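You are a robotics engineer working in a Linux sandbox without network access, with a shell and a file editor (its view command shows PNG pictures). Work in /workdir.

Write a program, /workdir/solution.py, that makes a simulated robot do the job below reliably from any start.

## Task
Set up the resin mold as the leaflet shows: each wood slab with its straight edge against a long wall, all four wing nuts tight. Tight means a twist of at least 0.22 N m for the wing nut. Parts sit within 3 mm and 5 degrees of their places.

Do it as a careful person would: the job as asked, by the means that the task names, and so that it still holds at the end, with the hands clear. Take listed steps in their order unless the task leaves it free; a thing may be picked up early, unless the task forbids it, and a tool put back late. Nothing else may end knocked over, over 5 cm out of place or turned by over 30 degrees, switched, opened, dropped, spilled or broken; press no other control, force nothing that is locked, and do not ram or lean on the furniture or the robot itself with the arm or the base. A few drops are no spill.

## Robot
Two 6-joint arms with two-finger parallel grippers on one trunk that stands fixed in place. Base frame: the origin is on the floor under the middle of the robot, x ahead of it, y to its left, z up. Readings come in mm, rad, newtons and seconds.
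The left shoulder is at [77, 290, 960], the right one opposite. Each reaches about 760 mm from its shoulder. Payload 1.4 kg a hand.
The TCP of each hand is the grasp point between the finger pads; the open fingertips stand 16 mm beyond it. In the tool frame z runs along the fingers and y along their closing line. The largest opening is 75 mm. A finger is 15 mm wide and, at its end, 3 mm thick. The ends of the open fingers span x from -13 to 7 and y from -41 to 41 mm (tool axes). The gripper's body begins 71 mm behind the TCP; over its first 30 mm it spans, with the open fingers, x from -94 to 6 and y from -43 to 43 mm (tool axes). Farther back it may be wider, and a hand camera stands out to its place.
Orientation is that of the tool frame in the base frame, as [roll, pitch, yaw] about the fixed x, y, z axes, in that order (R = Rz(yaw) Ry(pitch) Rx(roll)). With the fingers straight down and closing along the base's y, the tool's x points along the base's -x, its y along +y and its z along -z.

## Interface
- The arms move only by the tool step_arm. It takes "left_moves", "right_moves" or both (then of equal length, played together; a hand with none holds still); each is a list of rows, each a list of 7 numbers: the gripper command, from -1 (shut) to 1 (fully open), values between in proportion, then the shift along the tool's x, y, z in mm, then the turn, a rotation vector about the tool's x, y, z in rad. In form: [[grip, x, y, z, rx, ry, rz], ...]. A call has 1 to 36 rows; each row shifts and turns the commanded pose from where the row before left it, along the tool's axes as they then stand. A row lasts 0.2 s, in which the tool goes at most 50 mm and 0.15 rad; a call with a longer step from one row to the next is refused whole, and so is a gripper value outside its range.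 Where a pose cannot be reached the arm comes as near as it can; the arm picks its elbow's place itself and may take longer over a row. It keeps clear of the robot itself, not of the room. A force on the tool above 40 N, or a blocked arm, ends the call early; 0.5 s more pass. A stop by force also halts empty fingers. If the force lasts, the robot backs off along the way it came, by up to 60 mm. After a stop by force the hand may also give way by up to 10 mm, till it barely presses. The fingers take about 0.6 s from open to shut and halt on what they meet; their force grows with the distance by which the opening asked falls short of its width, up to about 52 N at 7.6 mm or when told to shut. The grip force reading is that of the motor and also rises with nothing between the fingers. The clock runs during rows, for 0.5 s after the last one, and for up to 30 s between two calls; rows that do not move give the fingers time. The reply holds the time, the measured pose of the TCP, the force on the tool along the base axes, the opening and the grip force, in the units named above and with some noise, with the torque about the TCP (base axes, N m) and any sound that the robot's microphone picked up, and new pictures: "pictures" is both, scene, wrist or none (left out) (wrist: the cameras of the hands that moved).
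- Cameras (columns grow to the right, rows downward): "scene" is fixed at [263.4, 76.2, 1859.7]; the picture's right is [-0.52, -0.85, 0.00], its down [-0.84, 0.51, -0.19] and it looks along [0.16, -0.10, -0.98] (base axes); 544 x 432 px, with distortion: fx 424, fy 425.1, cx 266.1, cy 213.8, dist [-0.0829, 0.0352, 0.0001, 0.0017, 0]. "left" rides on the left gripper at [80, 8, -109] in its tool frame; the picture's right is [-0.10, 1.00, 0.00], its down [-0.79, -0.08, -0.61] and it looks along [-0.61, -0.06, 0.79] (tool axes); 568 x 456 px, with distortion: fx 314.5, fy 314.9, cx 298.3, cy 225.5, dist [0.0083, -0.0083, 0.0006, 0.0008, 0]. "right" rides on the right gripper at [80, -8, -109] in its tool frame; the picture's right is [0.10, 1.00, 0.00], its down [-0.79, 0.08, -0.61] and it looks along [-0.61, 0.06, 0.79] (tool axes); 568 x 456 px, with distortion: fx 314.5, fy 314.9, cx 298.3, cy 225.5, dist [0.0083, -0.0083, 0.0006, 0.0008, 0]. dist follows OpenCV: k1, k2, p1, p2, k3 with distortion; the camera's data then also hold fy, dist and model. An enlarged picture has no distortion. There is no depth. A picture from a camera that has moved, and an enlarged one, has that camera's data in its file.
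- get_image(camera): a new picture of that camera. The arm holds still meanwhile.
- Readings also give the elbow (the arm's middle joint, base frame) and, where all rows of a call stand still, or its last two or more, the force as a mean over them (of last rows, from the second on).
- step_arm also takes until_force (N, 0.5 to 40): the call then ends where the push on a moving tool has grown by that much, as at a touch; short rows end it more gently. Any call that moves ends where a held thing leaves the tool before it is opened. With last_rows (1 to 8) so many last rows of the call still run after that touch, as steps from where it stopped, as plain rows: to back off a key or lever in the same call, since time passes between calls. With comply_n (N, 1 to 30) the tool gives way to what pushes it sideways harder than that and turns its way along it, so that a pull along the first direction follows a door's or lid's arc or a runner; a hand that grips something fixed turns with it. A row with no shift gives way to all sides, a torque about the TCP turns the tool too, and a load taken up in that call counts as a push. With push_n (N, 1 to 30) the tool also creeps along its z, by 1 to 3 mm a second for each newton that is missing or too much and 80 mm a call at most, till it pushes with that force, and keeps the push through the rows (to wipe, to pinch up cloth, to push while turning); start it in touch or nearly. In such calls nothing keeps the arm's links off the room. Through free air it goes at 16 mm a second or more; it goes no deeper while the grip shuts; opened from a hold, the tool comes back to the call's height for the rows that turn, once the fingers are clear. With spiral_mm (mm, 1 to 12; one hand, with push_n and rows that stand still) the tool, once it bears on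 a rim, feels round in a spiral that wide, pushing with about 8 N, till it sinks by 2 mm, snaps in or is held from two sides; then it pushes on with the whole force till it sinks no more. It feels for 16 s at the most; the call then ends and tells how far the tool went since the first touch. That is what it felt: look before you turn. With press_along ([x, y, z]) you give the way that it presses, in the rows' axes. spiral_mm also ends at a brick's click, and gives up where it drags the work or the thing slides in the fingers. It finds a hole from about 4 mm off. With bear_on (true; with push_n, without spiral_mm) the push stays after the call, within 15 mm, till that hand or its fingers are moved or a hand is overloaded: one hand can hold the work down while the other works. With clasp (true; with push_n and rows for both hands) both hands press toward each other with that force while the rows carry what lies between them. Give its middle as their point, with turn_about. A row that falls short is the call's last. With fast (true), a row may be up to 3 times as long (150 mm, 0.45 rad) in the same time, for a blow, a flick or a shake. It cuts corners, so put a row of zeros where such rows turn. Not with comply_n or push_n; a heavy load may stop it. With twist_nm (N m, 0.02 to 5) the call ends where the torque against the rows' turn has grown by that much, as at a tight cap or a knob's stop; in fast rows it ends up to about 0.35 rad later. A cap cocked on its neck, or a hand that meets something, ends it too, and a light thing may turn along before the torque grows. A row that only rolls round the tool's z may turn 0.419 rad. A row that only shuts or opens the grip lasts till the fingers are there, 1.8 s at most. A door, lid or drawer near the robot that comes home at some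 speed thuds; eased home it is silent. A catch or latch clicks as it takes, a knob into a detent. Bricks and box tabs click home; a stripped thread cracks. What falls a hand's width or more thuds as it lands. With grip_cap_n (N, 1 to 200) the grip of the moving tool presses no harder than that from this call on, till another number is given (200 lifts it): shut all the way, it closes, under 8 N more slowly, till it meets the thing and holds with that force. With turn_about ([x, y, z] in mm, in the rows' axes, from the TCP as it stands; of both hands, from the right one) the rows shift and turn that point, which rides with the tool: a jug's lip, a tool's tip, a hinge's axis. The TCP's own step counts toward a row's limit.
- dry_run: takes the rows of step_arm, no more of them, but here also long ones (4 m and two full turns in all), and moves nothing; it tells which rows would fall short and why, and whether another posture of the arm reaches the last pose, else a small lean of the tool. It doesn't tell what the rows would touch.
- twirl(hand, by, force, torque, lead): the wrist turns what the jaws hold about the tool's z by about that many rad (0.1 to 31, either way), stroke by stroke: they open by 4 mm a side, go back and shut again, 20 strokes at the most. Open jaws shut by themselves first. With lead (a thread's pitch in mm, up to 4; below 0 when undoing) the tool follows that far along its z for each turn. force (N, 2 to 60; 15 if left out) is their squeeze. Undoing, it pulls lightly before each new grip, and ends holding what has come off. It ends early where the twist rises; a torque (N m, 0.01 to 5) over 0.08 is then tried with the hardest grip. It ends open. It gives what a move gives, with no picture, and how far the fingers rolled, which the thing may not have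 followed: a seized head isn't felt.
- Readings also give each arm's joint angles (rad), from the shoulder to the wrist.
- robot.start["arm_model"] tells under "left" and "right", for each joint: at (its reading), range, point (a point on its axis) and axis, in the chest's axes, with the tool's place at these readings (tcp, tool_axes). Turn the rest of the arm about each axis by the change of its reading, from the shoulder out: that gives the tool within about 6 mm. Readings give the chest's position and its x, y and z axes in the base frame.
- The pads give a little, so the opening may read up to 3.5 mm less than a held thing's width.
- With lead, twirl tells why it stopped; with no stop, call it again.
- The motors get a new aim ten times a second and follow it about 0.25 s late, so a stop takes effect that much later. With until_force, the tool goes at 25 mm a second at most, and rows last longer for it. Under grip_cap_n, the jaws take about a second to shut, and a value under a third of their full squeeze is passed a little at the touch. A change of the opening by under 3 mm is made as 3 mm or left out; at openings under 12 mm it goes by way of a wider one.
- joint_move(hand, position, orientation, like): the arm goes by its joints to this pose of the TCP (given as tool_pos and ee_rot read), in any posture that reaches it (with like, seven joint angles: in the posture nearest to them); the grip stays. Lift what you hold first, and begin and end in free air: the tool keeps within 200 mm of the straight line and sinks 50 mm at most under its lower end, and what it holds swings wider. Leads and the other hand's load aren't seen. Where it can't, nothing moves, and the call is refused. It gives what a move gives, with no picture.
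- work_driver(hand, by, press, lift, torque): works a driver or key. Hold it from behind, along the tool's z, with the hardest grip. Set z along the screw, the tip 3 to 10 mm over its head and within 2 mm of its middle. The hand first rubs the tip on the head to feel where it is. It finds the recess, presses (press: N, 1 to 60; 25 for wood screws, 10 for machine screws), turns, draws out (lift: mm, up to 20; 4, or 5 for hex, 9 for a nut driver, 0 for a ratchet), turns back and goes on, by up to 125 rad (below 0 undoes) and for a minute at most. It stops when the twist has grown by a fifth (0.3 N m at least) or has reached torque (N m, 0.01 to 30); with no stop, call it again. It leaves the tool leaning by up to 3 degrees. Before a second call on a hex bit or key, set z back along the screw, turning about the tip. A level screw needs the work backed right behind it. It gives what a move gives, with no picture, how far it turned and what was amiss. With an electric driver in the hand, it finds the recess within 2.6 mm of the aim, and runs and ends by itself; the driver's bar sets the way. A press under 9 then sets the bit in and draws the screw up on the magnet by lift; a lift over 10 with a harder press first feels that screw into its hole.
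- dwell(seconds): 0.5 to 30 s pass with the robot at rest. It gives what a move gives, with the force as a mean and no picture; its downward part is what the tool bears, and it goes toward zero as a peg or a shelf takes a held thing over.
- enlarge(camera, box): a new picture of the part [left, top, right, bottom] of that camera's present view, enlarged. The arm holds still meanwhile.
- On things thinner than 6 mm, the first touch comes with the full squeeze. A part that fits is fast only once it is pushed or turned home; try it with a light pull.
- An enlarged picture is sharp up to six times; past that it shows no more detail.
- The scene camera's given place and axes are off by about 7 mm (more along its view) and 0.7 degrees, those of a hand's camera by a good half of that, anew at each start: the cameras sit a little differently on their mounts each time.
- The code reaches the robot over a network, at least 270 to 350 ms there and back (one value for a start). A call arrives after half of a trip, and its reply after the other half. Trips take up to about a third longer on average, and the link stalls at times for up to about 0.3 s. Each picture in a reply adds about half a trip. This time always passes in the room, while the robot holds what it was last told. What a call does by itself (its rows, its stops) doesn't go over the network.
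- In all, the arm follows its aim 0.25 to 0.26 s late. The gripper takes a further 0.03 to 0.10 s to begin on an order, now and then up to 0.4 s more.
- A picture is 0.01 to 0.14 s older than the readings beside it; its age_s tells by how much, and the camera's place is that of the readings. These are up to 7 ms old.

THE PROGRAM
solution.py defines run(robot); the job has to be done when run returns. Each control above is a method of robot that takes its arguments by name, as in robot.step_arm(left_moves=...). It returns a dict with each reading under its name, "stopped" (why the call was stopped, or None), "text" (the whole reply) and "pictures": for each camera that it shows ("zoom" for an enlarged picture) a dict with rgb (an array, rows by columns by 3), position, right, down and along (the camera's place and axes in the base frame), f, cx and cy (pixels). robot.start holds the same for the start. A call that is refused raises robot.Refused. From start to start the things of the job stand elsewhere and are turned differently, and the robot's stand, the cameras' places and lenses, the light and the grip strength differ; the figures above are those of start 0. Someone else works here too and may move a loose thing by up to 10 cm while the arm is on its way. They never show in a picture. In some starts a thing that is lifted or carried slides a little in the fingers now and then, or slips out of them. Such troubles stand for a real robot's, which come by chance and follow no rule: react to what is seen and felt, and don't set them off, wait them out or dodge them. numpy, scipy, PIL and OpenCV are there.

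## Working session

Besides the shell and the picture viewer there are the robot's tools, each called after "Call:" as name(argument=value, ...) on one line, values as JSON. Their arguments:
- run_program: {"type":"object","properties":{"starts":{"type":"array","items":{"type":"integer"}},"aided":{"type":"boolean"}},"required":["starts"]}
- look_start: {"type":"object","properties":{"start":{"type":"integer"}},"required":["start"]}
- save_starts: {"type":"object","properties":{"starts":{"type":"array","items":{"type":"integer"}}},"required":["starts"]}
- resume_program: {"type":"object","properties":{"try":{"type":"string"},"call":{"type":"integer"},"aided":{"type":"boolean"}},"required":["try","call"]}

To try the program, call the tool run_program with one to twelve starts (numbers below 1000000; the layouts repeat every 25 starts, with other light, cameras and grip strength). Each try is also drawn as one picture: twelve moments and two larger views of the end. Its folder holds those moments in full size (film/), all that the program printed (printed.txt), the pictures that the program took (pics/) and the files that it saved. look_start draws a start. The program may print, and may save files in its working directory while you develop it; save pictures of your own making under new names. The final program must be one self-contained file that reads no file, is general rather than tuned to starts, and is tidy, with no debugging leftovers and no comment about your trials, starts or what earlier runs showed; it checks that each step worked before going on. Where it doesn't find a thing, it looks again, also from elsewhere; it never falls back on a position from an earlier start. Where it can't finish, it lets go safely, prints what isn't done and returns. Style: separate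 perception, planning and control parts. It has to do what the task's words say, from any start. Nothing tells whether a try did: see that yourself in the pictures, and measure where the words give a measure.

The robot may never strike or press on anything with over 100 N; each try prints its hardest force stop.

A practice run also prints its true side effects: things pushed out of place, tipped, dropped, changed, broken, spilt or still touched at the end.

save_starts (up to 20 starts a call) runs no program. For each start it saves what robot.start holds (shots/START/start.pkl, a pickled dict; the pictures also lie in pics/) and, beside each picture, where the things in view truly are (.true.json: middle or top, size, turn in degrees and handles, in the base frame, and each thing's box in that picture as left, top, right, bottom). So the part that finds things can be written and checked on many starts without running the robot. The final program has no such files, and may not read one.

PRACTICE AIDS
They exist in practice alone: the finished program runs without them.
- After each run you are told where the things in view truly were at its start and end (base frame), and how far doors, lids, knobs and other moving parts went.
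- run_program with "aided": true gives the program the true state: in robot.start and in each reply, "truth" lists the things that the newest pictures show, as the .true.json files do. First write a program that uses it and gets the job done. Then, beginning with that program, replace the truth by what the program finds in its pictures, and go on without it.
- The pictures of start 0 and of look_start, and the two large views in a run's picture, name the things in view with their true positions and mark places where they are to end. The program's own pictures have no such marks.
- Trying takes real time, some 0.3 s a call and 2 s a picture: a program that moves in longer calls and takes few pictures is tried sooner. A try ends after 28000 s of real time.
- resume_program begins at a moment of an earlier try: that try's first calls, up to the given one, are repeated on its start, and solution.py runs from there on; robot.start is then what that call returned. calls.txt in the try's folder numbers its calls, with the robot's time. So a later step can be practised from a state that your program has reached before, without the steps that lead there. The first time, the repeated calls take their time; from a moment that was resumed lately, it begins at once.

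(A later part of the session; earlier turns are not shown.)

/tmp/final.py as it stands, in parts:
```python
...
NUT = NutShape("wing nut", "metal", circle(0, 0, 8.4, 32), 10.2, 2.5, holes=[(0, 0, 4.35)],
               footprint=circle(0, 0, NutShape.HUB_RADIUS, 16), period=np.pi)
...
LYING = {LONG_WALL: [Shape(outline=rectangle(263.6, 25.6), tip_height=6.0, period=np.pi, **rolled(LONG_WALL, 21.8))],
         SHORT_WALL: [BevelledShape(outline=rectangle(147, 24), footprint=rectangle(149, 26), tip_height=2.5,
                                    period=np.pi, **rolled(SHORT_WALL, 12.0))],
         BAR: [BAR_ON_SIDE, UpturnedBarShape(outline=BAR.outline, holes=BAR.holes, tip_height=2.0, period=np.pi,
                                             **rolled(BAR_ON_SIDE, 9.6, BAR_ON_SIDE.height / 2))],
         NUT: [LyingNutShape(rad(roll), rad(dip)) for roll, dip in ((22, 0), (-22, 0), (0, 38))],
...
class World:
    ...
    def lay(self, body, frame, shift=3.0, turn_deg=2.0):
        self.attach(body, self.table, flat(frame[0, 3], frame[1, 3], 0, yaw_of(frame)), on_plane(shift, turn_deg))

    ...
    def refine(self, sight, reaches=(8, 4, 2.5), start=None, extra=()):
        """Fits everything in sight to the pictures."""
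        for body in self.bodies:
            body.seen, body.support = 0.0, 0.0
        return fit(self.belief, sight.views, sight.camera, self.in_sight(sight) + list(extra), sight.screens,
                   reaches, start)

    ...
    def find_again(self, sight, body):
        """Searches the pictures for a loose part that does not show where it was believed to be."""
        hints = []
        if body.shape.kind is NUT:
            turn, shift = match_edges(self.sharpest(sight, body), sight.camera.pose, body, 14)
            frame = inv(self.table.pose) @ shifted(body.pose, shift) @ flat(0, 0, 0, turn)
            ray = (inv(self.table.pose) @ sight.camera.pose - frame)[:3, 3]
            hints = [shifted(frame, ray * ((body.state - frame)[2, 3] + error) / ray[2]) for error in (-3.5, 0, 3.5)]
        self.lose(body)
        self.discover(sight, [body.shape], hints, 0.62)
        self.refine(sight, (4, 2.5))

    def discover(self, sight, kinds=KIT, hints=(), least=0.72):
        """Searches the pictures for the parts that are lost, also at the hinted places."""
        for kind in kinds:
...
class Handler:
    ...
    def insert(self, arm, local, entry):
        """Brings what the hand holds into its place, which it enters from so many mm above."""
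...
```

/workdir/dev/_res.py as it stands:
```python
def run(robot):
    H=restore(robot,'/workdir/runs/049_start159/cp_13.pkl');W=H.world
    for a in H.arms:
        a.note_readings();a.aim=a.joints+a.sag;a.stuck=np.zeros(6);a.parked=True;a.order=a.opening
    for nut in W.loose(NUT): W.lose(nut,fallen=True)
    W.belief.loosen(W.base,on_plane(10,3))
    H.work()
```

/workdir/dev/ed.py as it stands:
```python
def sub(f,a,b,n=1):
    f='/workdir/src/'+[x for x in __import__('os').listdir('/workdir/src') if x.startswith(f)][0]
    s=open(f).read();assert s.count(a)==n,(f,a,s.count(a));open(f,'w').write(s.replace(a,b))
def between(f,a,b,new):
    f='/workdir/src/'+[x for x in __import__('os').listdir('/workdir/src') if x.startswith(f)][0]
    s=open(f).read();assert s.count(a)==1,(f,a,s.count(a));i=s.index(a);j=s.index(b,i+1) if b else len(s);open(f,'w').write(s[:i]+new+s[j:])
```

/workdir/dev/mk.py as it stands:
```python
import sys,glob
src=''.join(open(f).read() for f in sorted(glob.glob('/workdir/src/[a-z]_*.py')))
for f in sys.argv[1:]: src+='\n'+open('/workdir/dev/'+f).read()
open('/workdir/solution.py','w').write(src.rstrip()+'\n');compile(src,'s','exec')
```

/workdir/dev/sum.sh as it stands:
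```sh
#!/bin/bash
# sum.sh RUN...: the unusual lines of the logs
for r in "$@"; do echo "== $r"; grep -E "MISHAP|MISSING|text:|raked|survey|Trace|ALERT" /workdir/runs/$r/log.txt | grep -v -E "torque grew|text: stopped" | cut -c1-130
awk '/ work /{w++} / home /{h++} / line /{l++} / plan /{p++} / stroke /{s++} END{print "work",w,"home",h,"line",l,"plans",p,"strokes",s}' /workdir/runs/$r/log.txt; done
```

```bash
cd /workdir; cat src/i_job.py; sed -n 1,260p src/h_handling.py
```

```text
# ======================================================================================
# The job
# ======================================================================================
SLAB_GAP = 14.0  # room for a finger between a slab and its wall
ENTRY = {LONG_WALL: STUD_TOP - PLATE_TOP, SHORT_WALL: WALL_HEIGHT, WALNUT: WALL_HEIGHT, MAPLE: WALL_HEIGHT,
         BAR: STUD_TOP - PLATE_TOP - WALL_HEIGHT, NUT: STUD_TOP - BAR_TOP}
MOST_TRIES = 12


class Job(Handler):
    """The leaflet's steps in their order."""

    def __init__(self, robot):
        super().__init__(robot)
        self.home, self.done, self.trouble = None, 0, None

    def steps(self):
        yield "finding the parts", self.explore
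        yield "the near long wall", functools.partial(self.mount, LONG_WALL, NEAR_WALL)
        yield "the far long wall", functools.partial(self.mount, LONG_WALL, FAR_WALL)
        for place in SHORT_WALL_PLACES:
            yield "a short wall", functools.partial(self.mount, SHORT_WALL, place)
        for shape, place in SLAB_PLACES.items():
            yield f"the {shape.name}", functools.partial(self.mount, shape, slid(place, 0, SLAB_GAP, 0))
            yield f"the {shape.name} against its wall", functools.partial(self.close_gap, shape)
        for place in BAR_PLACES:
            yield "a clamp bar", functools.partial(self.mount, BAR, place)
        for place in NUT_PLACES:
            yield "a wing nut", functools.partial(self.fasten, place)
        yield "putting the mold back", lambda: self.move_base(self.home, 26)

    def explore(self):
        sight = self.survey()
        if self.base.parent is None:
            self.search(BASE)
        if self.base.parent is None:
            raise Mishap("the base was not found")
        self.calibrate()
        self.world.find_outline(sight)
        self.world.find_leaflet(sight)
        self.home = self.base.pose

    # ---- making room ----
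    def berth(self):
        """Where the base is to be while parts are fitted."""
        berth = near_berth(self.world, self.base.pose[1, 3])
        return self.base.pose if berth is None else berth

    def move_base(self, goal, slack=14.0):
        """Slides the base to within slack mm of the goal, once nothing lies in its way."""
        for _ in range(8):
            if apart(goal, self.base.pose) < slack:
                return
            if self.world.lost():
                self.survey()
            zone = swept_zone(self.base.pose, goal)
            in_the_way = in_zone(self.world, zone)
            if in_the_way:
                self.carry_off(in_the_way, zone)
            else:
                self.tow(goal, 0.43 * slack)
        raise Mishap("the base did not get to its place")

    def carry_off(self, bodies, zone):
        plan = self.pick(bodies, [], [zone])
        if plan is not None:
            self.set_down(plan.arm, plan.place)

    def make_way(self, body):
        """Does something about a part that no hand can take: moves what is too near it, or pulls it nearer."""
        world, zone = self.world, surround(body.shape, body.pose, 45)
        for other in in_zone(world, zone):
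            if (other is not body and holds(self.arms, Relief(world, [other]), body.pose, grasps(body.shape))
                    and plan_transfer(world, self.arms, other, [], [zone])):
                return self.carry_off([other], zone)
        boxed_in = holds(self.arms, Relief(world, world.group(self.base)), body.pose, grasps(body.shape))
        berth = plan_retreat(world, self.arms, body) if boxed_in else None
        return self.rake(body) if berth is None else self.tow(berth)

    # ---- the steps ----
    def pick(self, bodies, goals, zones, arms=None):
        """Takes the part that is best carried toward a goal and returns the plan; else makes way and returns None."""
        plans = [plan_transfer(self.world, self.arms, body, goals, zones, arms) for body in bodies]
        plan = cheapest([(plan.cost, plan) for plan in plans if plan])
        if plan is not None:
            log('plan', plan.body.shape.name, plan.arm.name, plan.final, plan.cost, plan.body.pose[:2, 3], plan.place[:2, 3])
            plan.grasp.cost += 2  # if it fails, others come first
            self.take(plan.arm, plan.body, plan.grasp)
            plan.grasp.cost -= 2
        elif any(holds(self.arms, Relief(self.world), body.pose, grasps(body.shape)) for body in bodies):
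            raise Mishap(f"there is no room to put the {bodies[0].shape.name} down")
        else:
            self.make_way(min(bodies, key=lambda body: body.pose[0, 3]))
        return plan

    def locate(self, shape):
        """Looks for what is lost; all over for a part that fell, and for one of this shape if no other is at hand."""
        world = self.world
        if world.lost():
            self.survey()
        for kind in KIT:
            if any(body.fallen or (kind is shape and not world.loose(shape)) for body in world.lost(kind)):
                self.search(kind)
        if not world.loose(shape):
            raise Mishap(f"no loose {shape.name} was found")

    def stand_up(self, body, zone):
        """Does the next thing that gets a lying part back on its underside."""
        nut, giver = body.shape.kind is NUT, self.arms[int(body.pose[1, 3] < 0)]
        goals = tipped_up(self.world, body, [zone]) if nut else meeting_poses(self.world, giver, body.shape)
        plan = self.pick([body], goals, [zone], None if nut else [giver])
        if plan is not None:
            finish = self.set_down if not plan.final else self.tip_up if nut else self.hand_over
            finish(plan.arm, plan.place)

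    def fetch(self, shape, places, arms=None):
        """Gets a part into a hand that can bring it to one of the places on the base; returns the plan and which."""
        for _ in range(8):
            self.locate(shape)
            zone, goals = swept_zone(self.base.pose, self.berth()), [self.base.pose @ place for place in places]
            on_the_mold = in_zone(self.world, surround(BASE, self.base.pose, -4))
            upright = [body for body in self.world.loose(shape) if body.shape is shape]
            if on_the_mold:
                self.carry_off(on_the_mold, zone)
            elif not upright:
                self.stand_up(self.world.loose(shape)[0], zone)
            elif (plan := self.pick(upright, goals, [zone], arms)) is not None:
                if plan.final:
                    return plan, next(place for place, goal in zip(places, goals) if goal is plan.place)
                self.set_down(plan.arm, plan.place)
        raise Mishap(f"no way was found to bring a {shape.name}")

    def mount(self, shape, place):
        if self.world.mounted(LONG_WALL) and norm(difference(self.berth(), self.base.pose) * [1, 0, 0, 0, 0, 100]) > 40:
            self.move_base(self.berth())
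        plan, local = self.fetch(shape, [place @ flat(0, 0, 0, turn) for turn in np.arange(0, 6, shape.period)])
        self.insert(plan.arm, local, ENTRY[shape])
        self.leave_mounted(plan.arm, local, release_opening(plan.grasp))

    def close_gap(self, shape):
        slab, x = self.world.mounted(shape)[0], 0.0
        for _ in range(4):
            self.nudge(slab, x)
            off = self.offset(slab, SLAB_PLACES[shape])
            if off[1] + abs(off[5]) * shape.length / 2 < 1.6:
                return
            x = 40 * np.sign(off[5]) * (abs(off[5]) > 0.004)
        raise Mishap(f"the {shape.name} does not lie against its wall")

    def fasten(self, place):
        """Puts a nut on the stud unless one is there, and turns it till it is tight."""
        if screwing_strain(self.arms, self.base.pose) > 1.3:
            self.move_base(screwing_berth(self.world, self.arms))
        stud = self.base.pose @ place
        arm = min(self.arms, key=lambda arm: plan_strokes(arm.hand, stud)[0])
        middle = plan_strokes(arm.hand, stud)[1]
        nut = next((nut for nut in self.world.mounted(NUT) if norm(self.offset(nut, place)[:2]) < 20), None)
        if nut is None:
            nut = self.start_nut(arm, place, middle + np.pi / 2)
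        else:
            arm.order = ROUND_WINGS
            self.go_over(arm, self.round_hub(nut, middle), 30)
            self.watch_nut(arm, nut)
            if nut.support < 0.5:
                self.world.lose(nut)
                raise Mishap("the nut is no longer on its stud")
            self.lower(arm, self.round_hub(nut, self.along_wings(nut, middle)), NUT.top + 5)
        self.screw(arm, nut, middle)
        self.let_go(arm, ROUND_WINGS)
        self.rise(arm)
        self.watch_nut(arm, nut)
        if self.offset(nut, place)[2] > 2.5:
            raise Mishap("the nut is not down on its bar")

    def start_nut(self, arm, place, yaw):
        """Brings a nut onto the stud's tip, with the tool at this yaw, and keeps hold of it."""
        nut = self.fetch(NUT, [place @ flat(0, 0, 0, yaw + turn) for turn in (0, np.pi)], [arm])[0].body
        local = place @ flat(0, 0, 0, yaw + yaw_of(pose(DOWN) @ nut.state))
        self.insert(arm, local, ENTRY[NUT])
        on_tip = raised(local, self.offset(nut, local)[2])
        self.world.attach(nut, self.base, on_tip, spread([0.2, 0.2, 0.7], [0.3, 0.3, 3]))
        arm.load = None
        return nut

    def persist(self, step):
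        """Tries a step till it works; tells whether it did."""
        for attempt in range(MOST_TRIES):
            try:
                if attempt:
                    self.free_hands()
                step()
                return True
            except Exception as trouble:  # whatever it was, the next try begins from free hands
                self.trouble = trouble
                log('MISHAP', trouble if isinstance(trouble, Mishap) else traceback.format_exc())
        return False

    def withdraw(self):
        self.free_hands()
        for arm in self.arms:
            self.park(arm)

    def work(self):
        steps = list(self.steps())
        while self.done < len(steps):
            checkpoint(self, '%02d' % self.done); log('STEP', self.done, steps[self.done][0])
            if not self.persist(steps[self.done][1]):
                print(f"Not done, as {self.trouble}:", ", ".join(name for name, _ in steps[self.done:]))
                break
            self.done += 1
        if not self.persist(self.withdraw):
            print(f"Not done, as {self.trouble}: drawing the hands back")


def run(robot):
    Job(robot).work()

# ======================================================================================
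# Control: looking, taking, carrying and fitting
# ======================================================================================
IN_HAND = spread([1.5, 0.5, 1.5], [0.7, 2.0, 0.7])
CREEP = spread([0.8, 0.1, 0.8], [0.15, 1.0, 0.15])
SLIP = spread([10, 0.5, 6], [1, 8, 1])
PUSHED = on_plane(30, 8)
QUICK = dict(pace=46, turn_pace=0.143)
ROLLING = dict(fast=True, pace=15, turn_pace=0.3)
THREAD_PITCH = 1.25
TIGHT = 0.6  # N m as read: well over the twist that is asked for, with the wrist's friction on top
ROUND_WINGS = 54.0  # the opening at which the fingers pass the wings


class Handler:
    """The skills that the job is made of."""

    def __init__(self, robot):
        self.world = World()
        self.rig = Rig(robot, self.world)
        self.arms, self.base = self.rig.arms, self.world.base

    # ---- looking ----
    def look(self, arm, doubts=None, wide=False, close_up=None):
        """Updates the map from the hand's camera; looks once more if little agrees, as the arm may have swung."""
        world, doubts = self.world, dict(doubts or {})
        if arm.load is not None:
            world.belief.loosen(arm.load, CREEP)
            doubts[arm.load] = SLIP
        before = world.belief.save()
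        for again in (False, True):
            if again:
                world.belief.restore(before)
                self.rig.call("dwell", seconds=0.5)
            sight = self.rig.hand_sight(arm, close_up)
            if not arm.fingers_seen and arm.load is None and arm.opening > 40:
                arm.calibrate_camera(sight)
                before = world.belief.save()
            world.update(sight, doubts, wide)
            log_look(self, arm, sight)
            seen, share = world.agreement()
            if share > 0.6 or seen < 30:
                break
        if share > 0.5 and arm.load is None:
            missing = world.drop_missing()
            if missing: log('  MISSING', [b.shape.name for b in missing])
            world.discover(sight, {body.shape for body in missing})
        return sight

    def survey(self):
        """Parks the arms and searches the scene camera's pictures for what is lost."""
        world, rig = self.world, self.rig
        for arm in self.arms:
            self.park(arm)
        if world.outline is None:
            world.find_outline(rig.scene_sight())
        area = np.array([(x, y, world.level + 10) for x in range(230, 800, 20) for y in range(-560, 740, 20)])
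        sight = rig.scene_sight(area[world.on_table(area) > 25])
        if world.known():
            world.update(sight, {self.base: PUSHED})
            world.drop_missing()
        world.discover(sight)
        world.refine(sight)
        log('survey', 'lost', [b.shape.name for b in world.lost()])
        return sight

    def search(self, shape):
        """Looks for a lost part: with the scene camera, then all over the table with those of the hands."""
        count = len(self.world.lost(shape))
        for body in self.world.lost(shape):
            body.fallen = True
        self.survey()
        for arm in self.arms:
            for tool in lookouts(arm.hand):
                if len(self.world.lost(shape)) < count:
                    return
                arm.order = FULL_OPENING
                self.go_over(arm, tool, 0)
                self.world.discover(self.look(arm), [shape], least=0.62)

    def calibrate(self):
        """Looks at the parts from several postures of each arm, which tells how its readings are off."""
        centre = self.base.pose[:3, 3]
        for arm in self.arms:
            for count, (back, aside, height, lean, roll) in enumerate(
                    [(170, 40, 220, 12, 0), (170, 270, 220, 10, 0), (130, 170, 140, 5, 75), (150, 120, 140, 5, -75),
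                     (120, 20, 130, 22, 20)]):
                point = centre + [-back, SIDE[arm.name] * aside, height]
                tool = drawn_in(arm.hand, hanging(arm.hand, point, rad(lean), rad(roll)))
                arm.travel([arm.hand.joints_for(tool)], look=True, **QUICK)
                sight = self.look(arm, wide=count < 2)
                if count < 2:
                    self.world.discover(sight)
            self.park(arm)

    # ---- moving ----
    def park(self, arm):
        if not arm.parked:
            tool = parking_pose(arm.hand, self.rig.scene_camera.pose[:3, 3])
            arm.travel(route(arm.hand, Relief(self.world), arm.points(), tool), **QUICK)
            arm.parked = True

    def go_over(self, arm, tool, least):
        """Brings the hand, clear of everything, to at least so many mm over a pose."""
        for other in self.arms:
            if other is not arm:
                self.park(other)
        relief, points = Relief(self.world), arm.points()
        above = hover(arm.hand, relief, points, tool, least)
        if above is None:
            raise Mishap("there is no room over the place")
        arm.travel(route(arm.hand, relief, points, above), look=True, **({} if arm.load else QUICK))

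    def rise(self, arm, least=30):
        """Lifts the hand till it is clear of everything."""
        start = arm.pose
        aboves = [hover(arm.hand, Relief(self.world), arm.points(), start, least),
                  *(drawn_in(arm.hand, raised(start, height)) for height in (90, 60, 30)), raised(start, 30)]
        above = next(above for above in aboves if above is not None)
        arm.move(raised(start, 0.6 * (above - start)[2, 3]), above, pace=20, look=True)

    def lower(self, arm, tool, height):
        """Brings the fingertips down from so high over a pose, between things."""
        over = raised(tool, height)
        arm.move(over, pace=20)
        arm.settle(over, 1.5, 3.0, 2)
        log('  over', deg6(arm.miss(over)))
        if norm(arm.miss(over)[:2]) > 7:
            raise Mishap("the fingers did not get over their place")
        arm.move(tool, pace=10, learn=0)
        if arm.miss(tool)[2] < -2.5:
            arm.move(raised(tool, max(-4, arm.miss(tool)[2] / 2)), pace=10, learn=0)
        log('  lower', deg6(arm.miss(tool)))
        if arm.miss(tool)[2] < -5:
            raise Mishap("the fingers did not get down")

    # ---- taking and letting go ----
    def sight_part(self, arm, body, tool, opening):
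        """Looks at a part from over a pose of the tool, and returns that pose as the part is then seen."""
        world, shape, expected, arm.order = self.world, body.shape, body.pose, opening
        self.go_over(arm, tool, 40)
        watched, nut = self.base if body.parent is self.base else body, shape.kind is NUT
        world.belief.loosen(watched, on_plane(2, 2))
        sight = self.look(arm, {watched: PUSHED}, close_up=body.pose[:3, 3] if nut else None)
        least = (0.75 + 0.1 * (shape.kind in SLAB_PLACES)) if body.fallen else 0.68 if nut else 0.5
        if watched is body and body.parent is not None and not world.confirms(body, least):
            world.find_again(sight, body)
        moved = difference(body.pose, expected)
        if body.parent is None or body.shape is not shape or norm(moved[:3]) > 15 or norm(moved[3:]) > 0.3:
            raise Mishap(f"the {shape.name} is not where it was")
        tool = body.pose @ inv(expected) @ tool
        if norm((arm.hand.pose_at(arm.hand.joints_for(tool)) - tool)[:3, 3]) > 1.5:
            raise Mishap(f"the {shape.name} lies beyond the reach of this grasp")
        return tool

    def grip(self, arm, body, grasp, frame):
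        """Shuts the fingers on a part that is at the frame."""
        arm.set_opening(0)
        log('  shut', arm.opening, grasp.width)
        rough = body.shape.kind is NUT and not (body.shape is NUT and grasp.exact)
        if arm.opening < 1.2 or (abs(arm.opening + 0.6 - grasp.width) > 3 and not rough):
            raise Mishap(f"the fingers did not close on the {body.shape.name}")
        local = inv(grasp.tool)
        local = nudged(local, difference(inv(arm.pose) @ frame, local) * [1, 0, 1, 0, 1, 0])
        self.world.attach(body, arm.hand, local, IN_HAND)
        arm.load, body.shape = body, grasp.shape

    def take(self, arm, body, grasp):
        tool = self.sight_part(arm, body, body.pose @ grasp.tool, grasp.opening)
        try:
            self.lower(arm, tool, body.shape.top)
            self.grip(arm, body, grasp, body.pose)
        except Mishap:
            self.world.lose(body, fallen=True)
            raise
        self.rise(arm)
        self.check_load(arm)
        log('  held', deg6(difference(body.state, inv(grasp.tool))))

    def check_load(self, arm, doubts=None):
        if arm.opening < 1.2:
            raise Mishap(f"the {arm.load.shape.name} slipped from the fingers")
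        self.look(arm, doubts)

    def let_go(self, arm, opening):
        arm.relax()
        arm.set_opening(opening)
        arm.load = None

    def set_down(self, arm, place):
        body = arm.load
        self.go_over(arm, arm.carrying(place), 20)
        self.check_load(arm)
        arm.move(arm.carrying(raised(place, 5)), pace=15)
        for force in (2, 4):
            arm.press([arm.carrying(place)], (0, 0, -force), pace=4)
            if (body.pose - place)[2, 3] < 2.5:
                break
        log('  down', deg6(difference(body.pose, place)))
        frame, nut = body.pose, body.shape.kind is NUT
        self.let_go(arm, 52 if nut else arm.opening + 16)
        self.world.lay(body, frame, 2, 1.5)
        self.rise(arm)
        sight = self.look(arm, {body: on_plane(6, 4)}, close_up=frame[:3, 3] if nut and body.fallen else None)
        if nut and body.parent is not None and not self.world.confirms(body, 0.75):
            self.world.find_again(sight, body)

    def tip_up(self, arm, place):
        """Lets go of a lying nut in a pose from which it comes to rest more upright."""
        nut = arm.load
        self.world.attach(nut, arm.hand, inv(arm.pose) @ nut.upright_pose, 2 * IN_HAND)
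        place, nut.shape = place @ nut.shape.upright, NUT
        self.set_down(arm, place)

    def back_off(self, arm, opening):
        self.let_go(arm, opening)
        arm.move(slid(arm.pose, z=-60), pace=20)

    def hand_over(self, giver, place):
        """Passes a lying part to the other hand, which sets it on the table a quarter turn more upright."""
        body, taker = giver.load, next(arm for arm in self.arms if arm is not giver)
        self.go_over(giver, giver.carrying(place), 0)
        self.check_load(giver)
        grasp = plan_handover(giver, taker)
        if grasp is None:
            raise Mishap(f"the other hand cannot take the {body.shape.name}")
        tool, taker.order = body.upright_pose @ grasp.tool, grasp.opening
        taker.travel(route(taker.hand, Relief(self.world), taker.points(), slid(tool, z=-70)))
        try:
            taker.move(slid(tool, z=-35), pace=20)
            taker.move(tool, pace=10, learn=0)
            log('  meet', deg6(taker.miss(tool)), grasp.tool[0, 3])
            self.grip(taker, body, grasp, body.upright_pose)
        except Mishap:
            self.back_off(taker, grasp.opening)
            self.park(taker)
            raise
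        self.world.belief.loosen(body, 2 * IN_HAND)
        self.back_off(giver, giver.opening + 10)
        self.park(giver)
        self.put_away(taker)
        if body.shape.righted is None:
            self.world.lose(body)  # which way round it stands has to be seen anew

    def rake(self, body):
        """Pulls a part that is out of reach nearer."""
        plan = plan_rake(self.world, self.arms, body)
        if plan is None:
            self.world.lose(body, fallen=True)
            raise Mishap(f"the {body.shape.name} is out of reach")
        arm, start, end = plan
        way = (end - start)[:3, 3]
        start = self.sight_part(arm, body, start, 50)
        self.lower(arm, start, body.shape.top)
        arm.press([shifted(start, way * share) for share in np.linspace(0.1, 1, 10)], way / norm(way), pace=12)
        moved = (arm.pose - start)[:3, 3] * [1, 1, 0]
        arm.move(shifted(arm.pose, -way / norm(way) * (6 + body.shape.height)), pace=15, learn=0)
        self.world.lay(body, shifted(body.pose, moved * max(0, 1 - 10 / norm(moved))), 12, 10)
        self.rise(arm, 60)
```

```bash
cd /workdir; python - <<'E'
import sys; sys.path.insert(0,'dev')
from ed import *
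sub('e_',"""        self.discover(sight, [body.shape], hints, 0.62)
        self.refine(sight, (4, 2.5))
""","""        self.discover(sight, [body.shape], hints, 0.62)
        self.refine(sight, (4, 2.5))
        if body.shape in LYING[NUT] and body.state[2, 3] < 5:
            self.lay(body, body.pose)
""")
E
python dev/final.py /tmp/check_final.py; python dev/mk.py dbg.py _res.py; ls runs | tail -20
```

```text
unused run
unused local edges _eye
unused top set()
undefined set()
2718 lines
047_start144
047_start145
047_start146
047_start147
048_start148
048_start149
048_start150
048_start151
048_start152
048_start153
048_start154
048_start155
048_start156
048_start157
048_start158
048_start159
049_start159
050_start159
051_start159
052_start159
```

Call:
resume_program(try="048_start159", call=442)

```text
start 159: the program ran to its end; ended at 2300 s after 296 calls; force stops 0; side effects: none; picture: runs/053_start159/film.png
truly, at the start (base frame, mm): long mold wall middle [565.0, 259.0, 753.0], turned 2.0 degrees; short mold wall middle [387.0, 249.0, 753.0], turned 7.0 degrees; walnut slab middle [490.0, -152.0, 749.0], turned 5.0 degrees; clamp bar middle [461.0, 549.0, 749.0], turned -99.0 degrees; long mold wall middle [609.0, 315.0, 753.0], turned 3.0 degrees; short mold wall middle [373.0, 73.0, 753.0], turned -11.0 degrees; maple slab middle [612.0, -244.0, 749.0], turned 1.0 degrees; clamp bar middle [617.0, 412.0, 749.0], turned -121.0 degrees; wing nut middle [397.0, -333.0, 750.0], turned 25.0 degrees; wing nut middle [563.0, -307.0, 750.0], turned 160.0 degrees; wing nut middle [509.0, -408.0, 750.0], turned 56.0 degrees; wing nut middle [617.0, -415.0, 750.0], turned 107.0 degrees; mold base middle [570.0, 50.0, 772.0],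 turned -90.0 degrees
truly, at the end (base frame, mm): long mold wall middle [479.0, 59.0, 768.0], turned -92.0 degrees; short mold wall middle [556.0, -60.0, 768.0], turned -92.0 degrees; walnut slab middle [514.0, 56.0, 764.0], turned -92.0 degrees; clamp bar middle [563.0, 118.0, 782.0], turned -92.0 degrees; long mold wall middle [642.0, 53.0, 768.0], turned 88.0 degrees; short mold wall middle [566.0, 172.0, 768.0], turned -92.0 degrees; maple slab middle [608.0, 54.0, 764.0], turned 88.0 degrees; clamp bar middle [559.0, -4.0, 782.0], turned -92.0 degrees; wing nut middle [482.0, 120.0, 801.0], turned 60.0 degrees; wing nut middle [644.0, 114.0, 801.0], turned 62.0 degrees; wing nut middle [639.0, -6.0, 801.0], turned -135.0 degrees; wing nut middle [478.0, 0.0, 801.0], turned -141.0 degrees
```

```bash
cd /workdir; python dev/final.py; cp solution.py dev/final_054.py; cp -r src src_054; bash dev/sum.sh 053_start159; cat runs/053_start159/printed.txt; grep -n -E "plan |shut|down |found|STEP" runs/053_start159/log.txt | cut -c1-150 | head -90
```

```text
unused run
unused local edges _eye
unused top set()
undefined set()
2718 lines
== 053_start159
365 survey lost ['wing nut']
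369 survey lost ['wing nut']
385 MISHAP the wing nut is not where it was
410 MISHAP the fingers did not close on the wing nut
418 survey lost ['wing nut']
422 survey lost []
work 3 home  line 6 plans 12 strokes 27
2:361 STEP 13 a wing nut
58:365    found wing nut False 0.89 [514.4 112.6   0.    0.    0.  -12.6] False
59:365    found wing nut False 0.80 [514.1 112.    0.    0.    0.   -0.9] True
60:365    found wing nut True 0.73 [514.5 119.7  -0.    0.    0.  157. ] True
421:380    found wing nut True 0.65 [ 471.3 -317.6   -0.    -0.     0.   162.9] False
422:380 plan wing nut right False 3.3 [ 471.3 -317.6] [364. -40.]
454:385    found wing nut False 0.90 [ 476.3 -311.    -0.     0.    -0.    44.9] False
456:388 plan wing nut right True 5.0 [ 476.6 -310.7] [ 474. -315.]
460:394   shut 36.7 36.0
464:398   down [-4.4  0.2 -0.   0.   0.6  0. ]
499:405    found wing nut False 0.83 [ 472.7 -313.3   -0.7    1.5   -1.5  -66.7] False
500:405 plan wing nut right True 5.8 [ 472.3 -312.2] [ 474. -315.]
504:410   shut 0.0 36.0
603:422    found wing nut False 0.84 [ 456.6 -272.9    0.     0.    -0.   152.5] False
605:422 plan wing nut right True 5.4 [ 456.5 -273. ] [ 452. -265.]
609:428   shut 36.7 36.0
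613:432   down [-1.7 -0.7 -1.  -0.1  0.6  0.2]
648:439    found wing nut False 0.89 [ 452.7 -269.7    0.    -0.    -0.    89. ] False
649:439 plan wing nut right True 5.8 [ 453.  -269.8] [ 452. -265.]
653:444   shut 9.4 36.0
659:453   down [ 1.9  6.5  6.5  1.4 -0.5  0.1]
694:460    found wing nut False 0.75 [ 468.  -267.4    0.    -0.    -0.    50.7] False
695:460 plan wing nut right True 6.5 [ 468.  -266.6] [ 474. -265.]
699:465   shut 2.7 36.0
704:472   down [ 4.9  1.1  3.4  0.1 -1.   0.1]
739:479    found wing nut True 0.88 [ 456.3 -273.9    0.    -0.     0.  -155.3] False
740:479 plan wing nut right False 4.0 [ 456.5 -273.8] [364.  60.]
744:484   shut 15.6 17.8
749:491   down [-0.3 -2.1  3.3 -0.3  0.2 -0.5]
751:495 plan wing nut left True 0.0 [360.   57.9] [505.9 354.9]
755:502   shut 16.8 17.8
798:552 STEP 14 a wing nut
799:552 plan wing nut left False 11.0 [514.9 111.6] [452.  60.]
803:557   shut 14.4 36.0
807:561   down [ 1.2 -0.4 -0.1 -0.1 -0.1  0.2]
851:565    found wing nut False 0.84 [449.3  57.   -0.    0.    0.  136.4] False
852:565 plan wing nut left False 10.6 [449.3  57.1] [452.  60.]
856:572   shut 12.1 36.0
860:576   down [-1.8  1.2 -0.4  0.1  0.4  0.2]
862:580 plan wing nut left True 7.6 [450.3  61.8] [430.  60.]
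866:585   shut 15.6 36.0
870:589   down [-1.   1.   0.6  0.3  0.3 -0. ]
920:593    found wing nut True 0.86 [418.3  51.4   0.   -0.    0.   62.6] False
921:593 plan wing nut left True 0.0 [418.3  51.3] [506.6 235.4]
925:599   shut 16.8 17.8
959:640 STEP 15 putting the mold back
```

View /workdir/runs/053_start159/film.png

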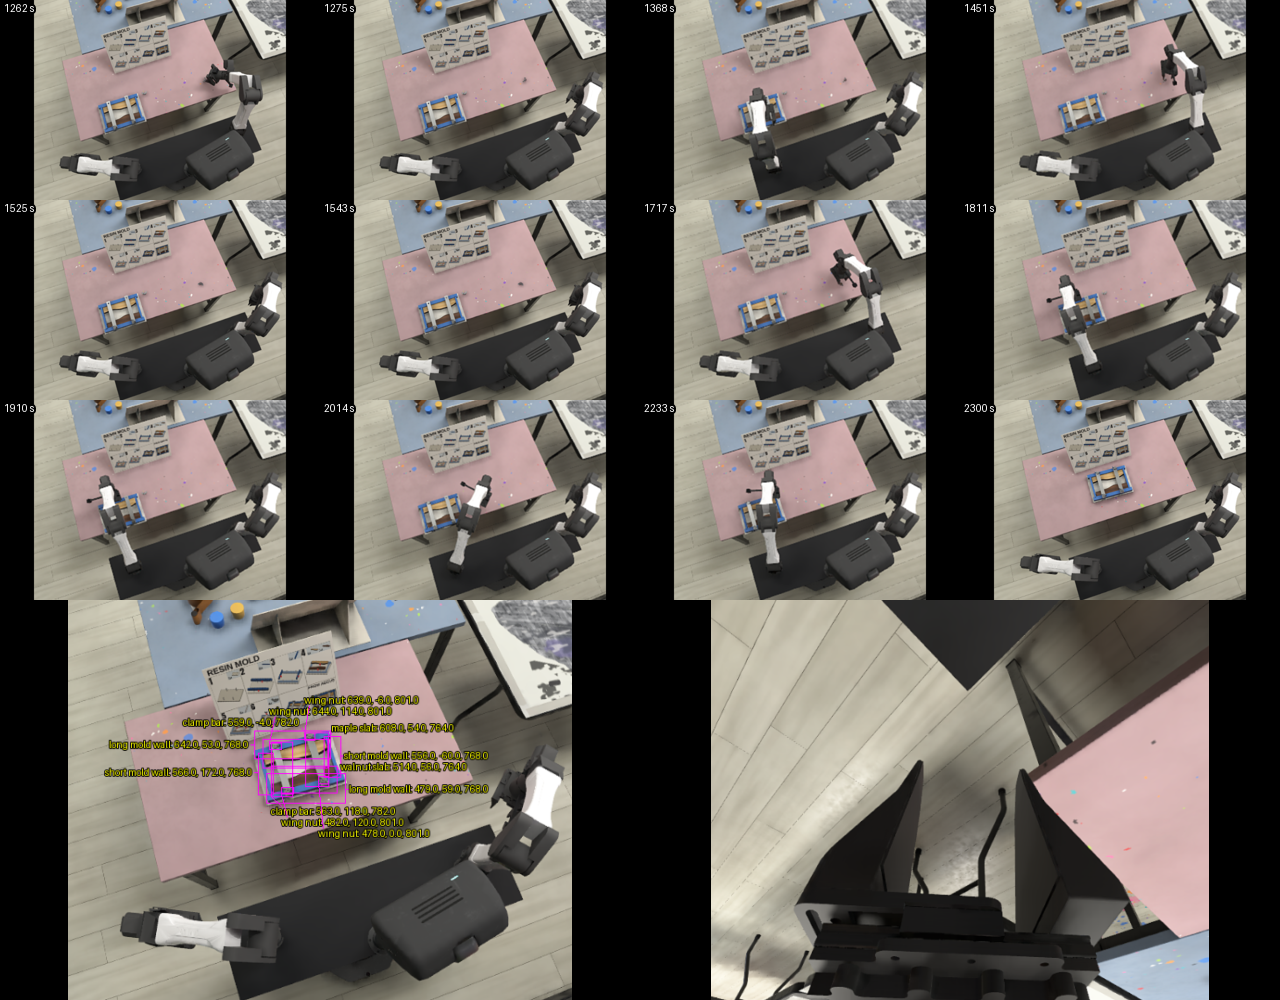

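```bash
cd /workdir; cmp solution.py dev/final_054.py && echo clean; grep -c -E "log\(|checkpoint|truth|open\(" solution.py
```

```text
clean
1
```

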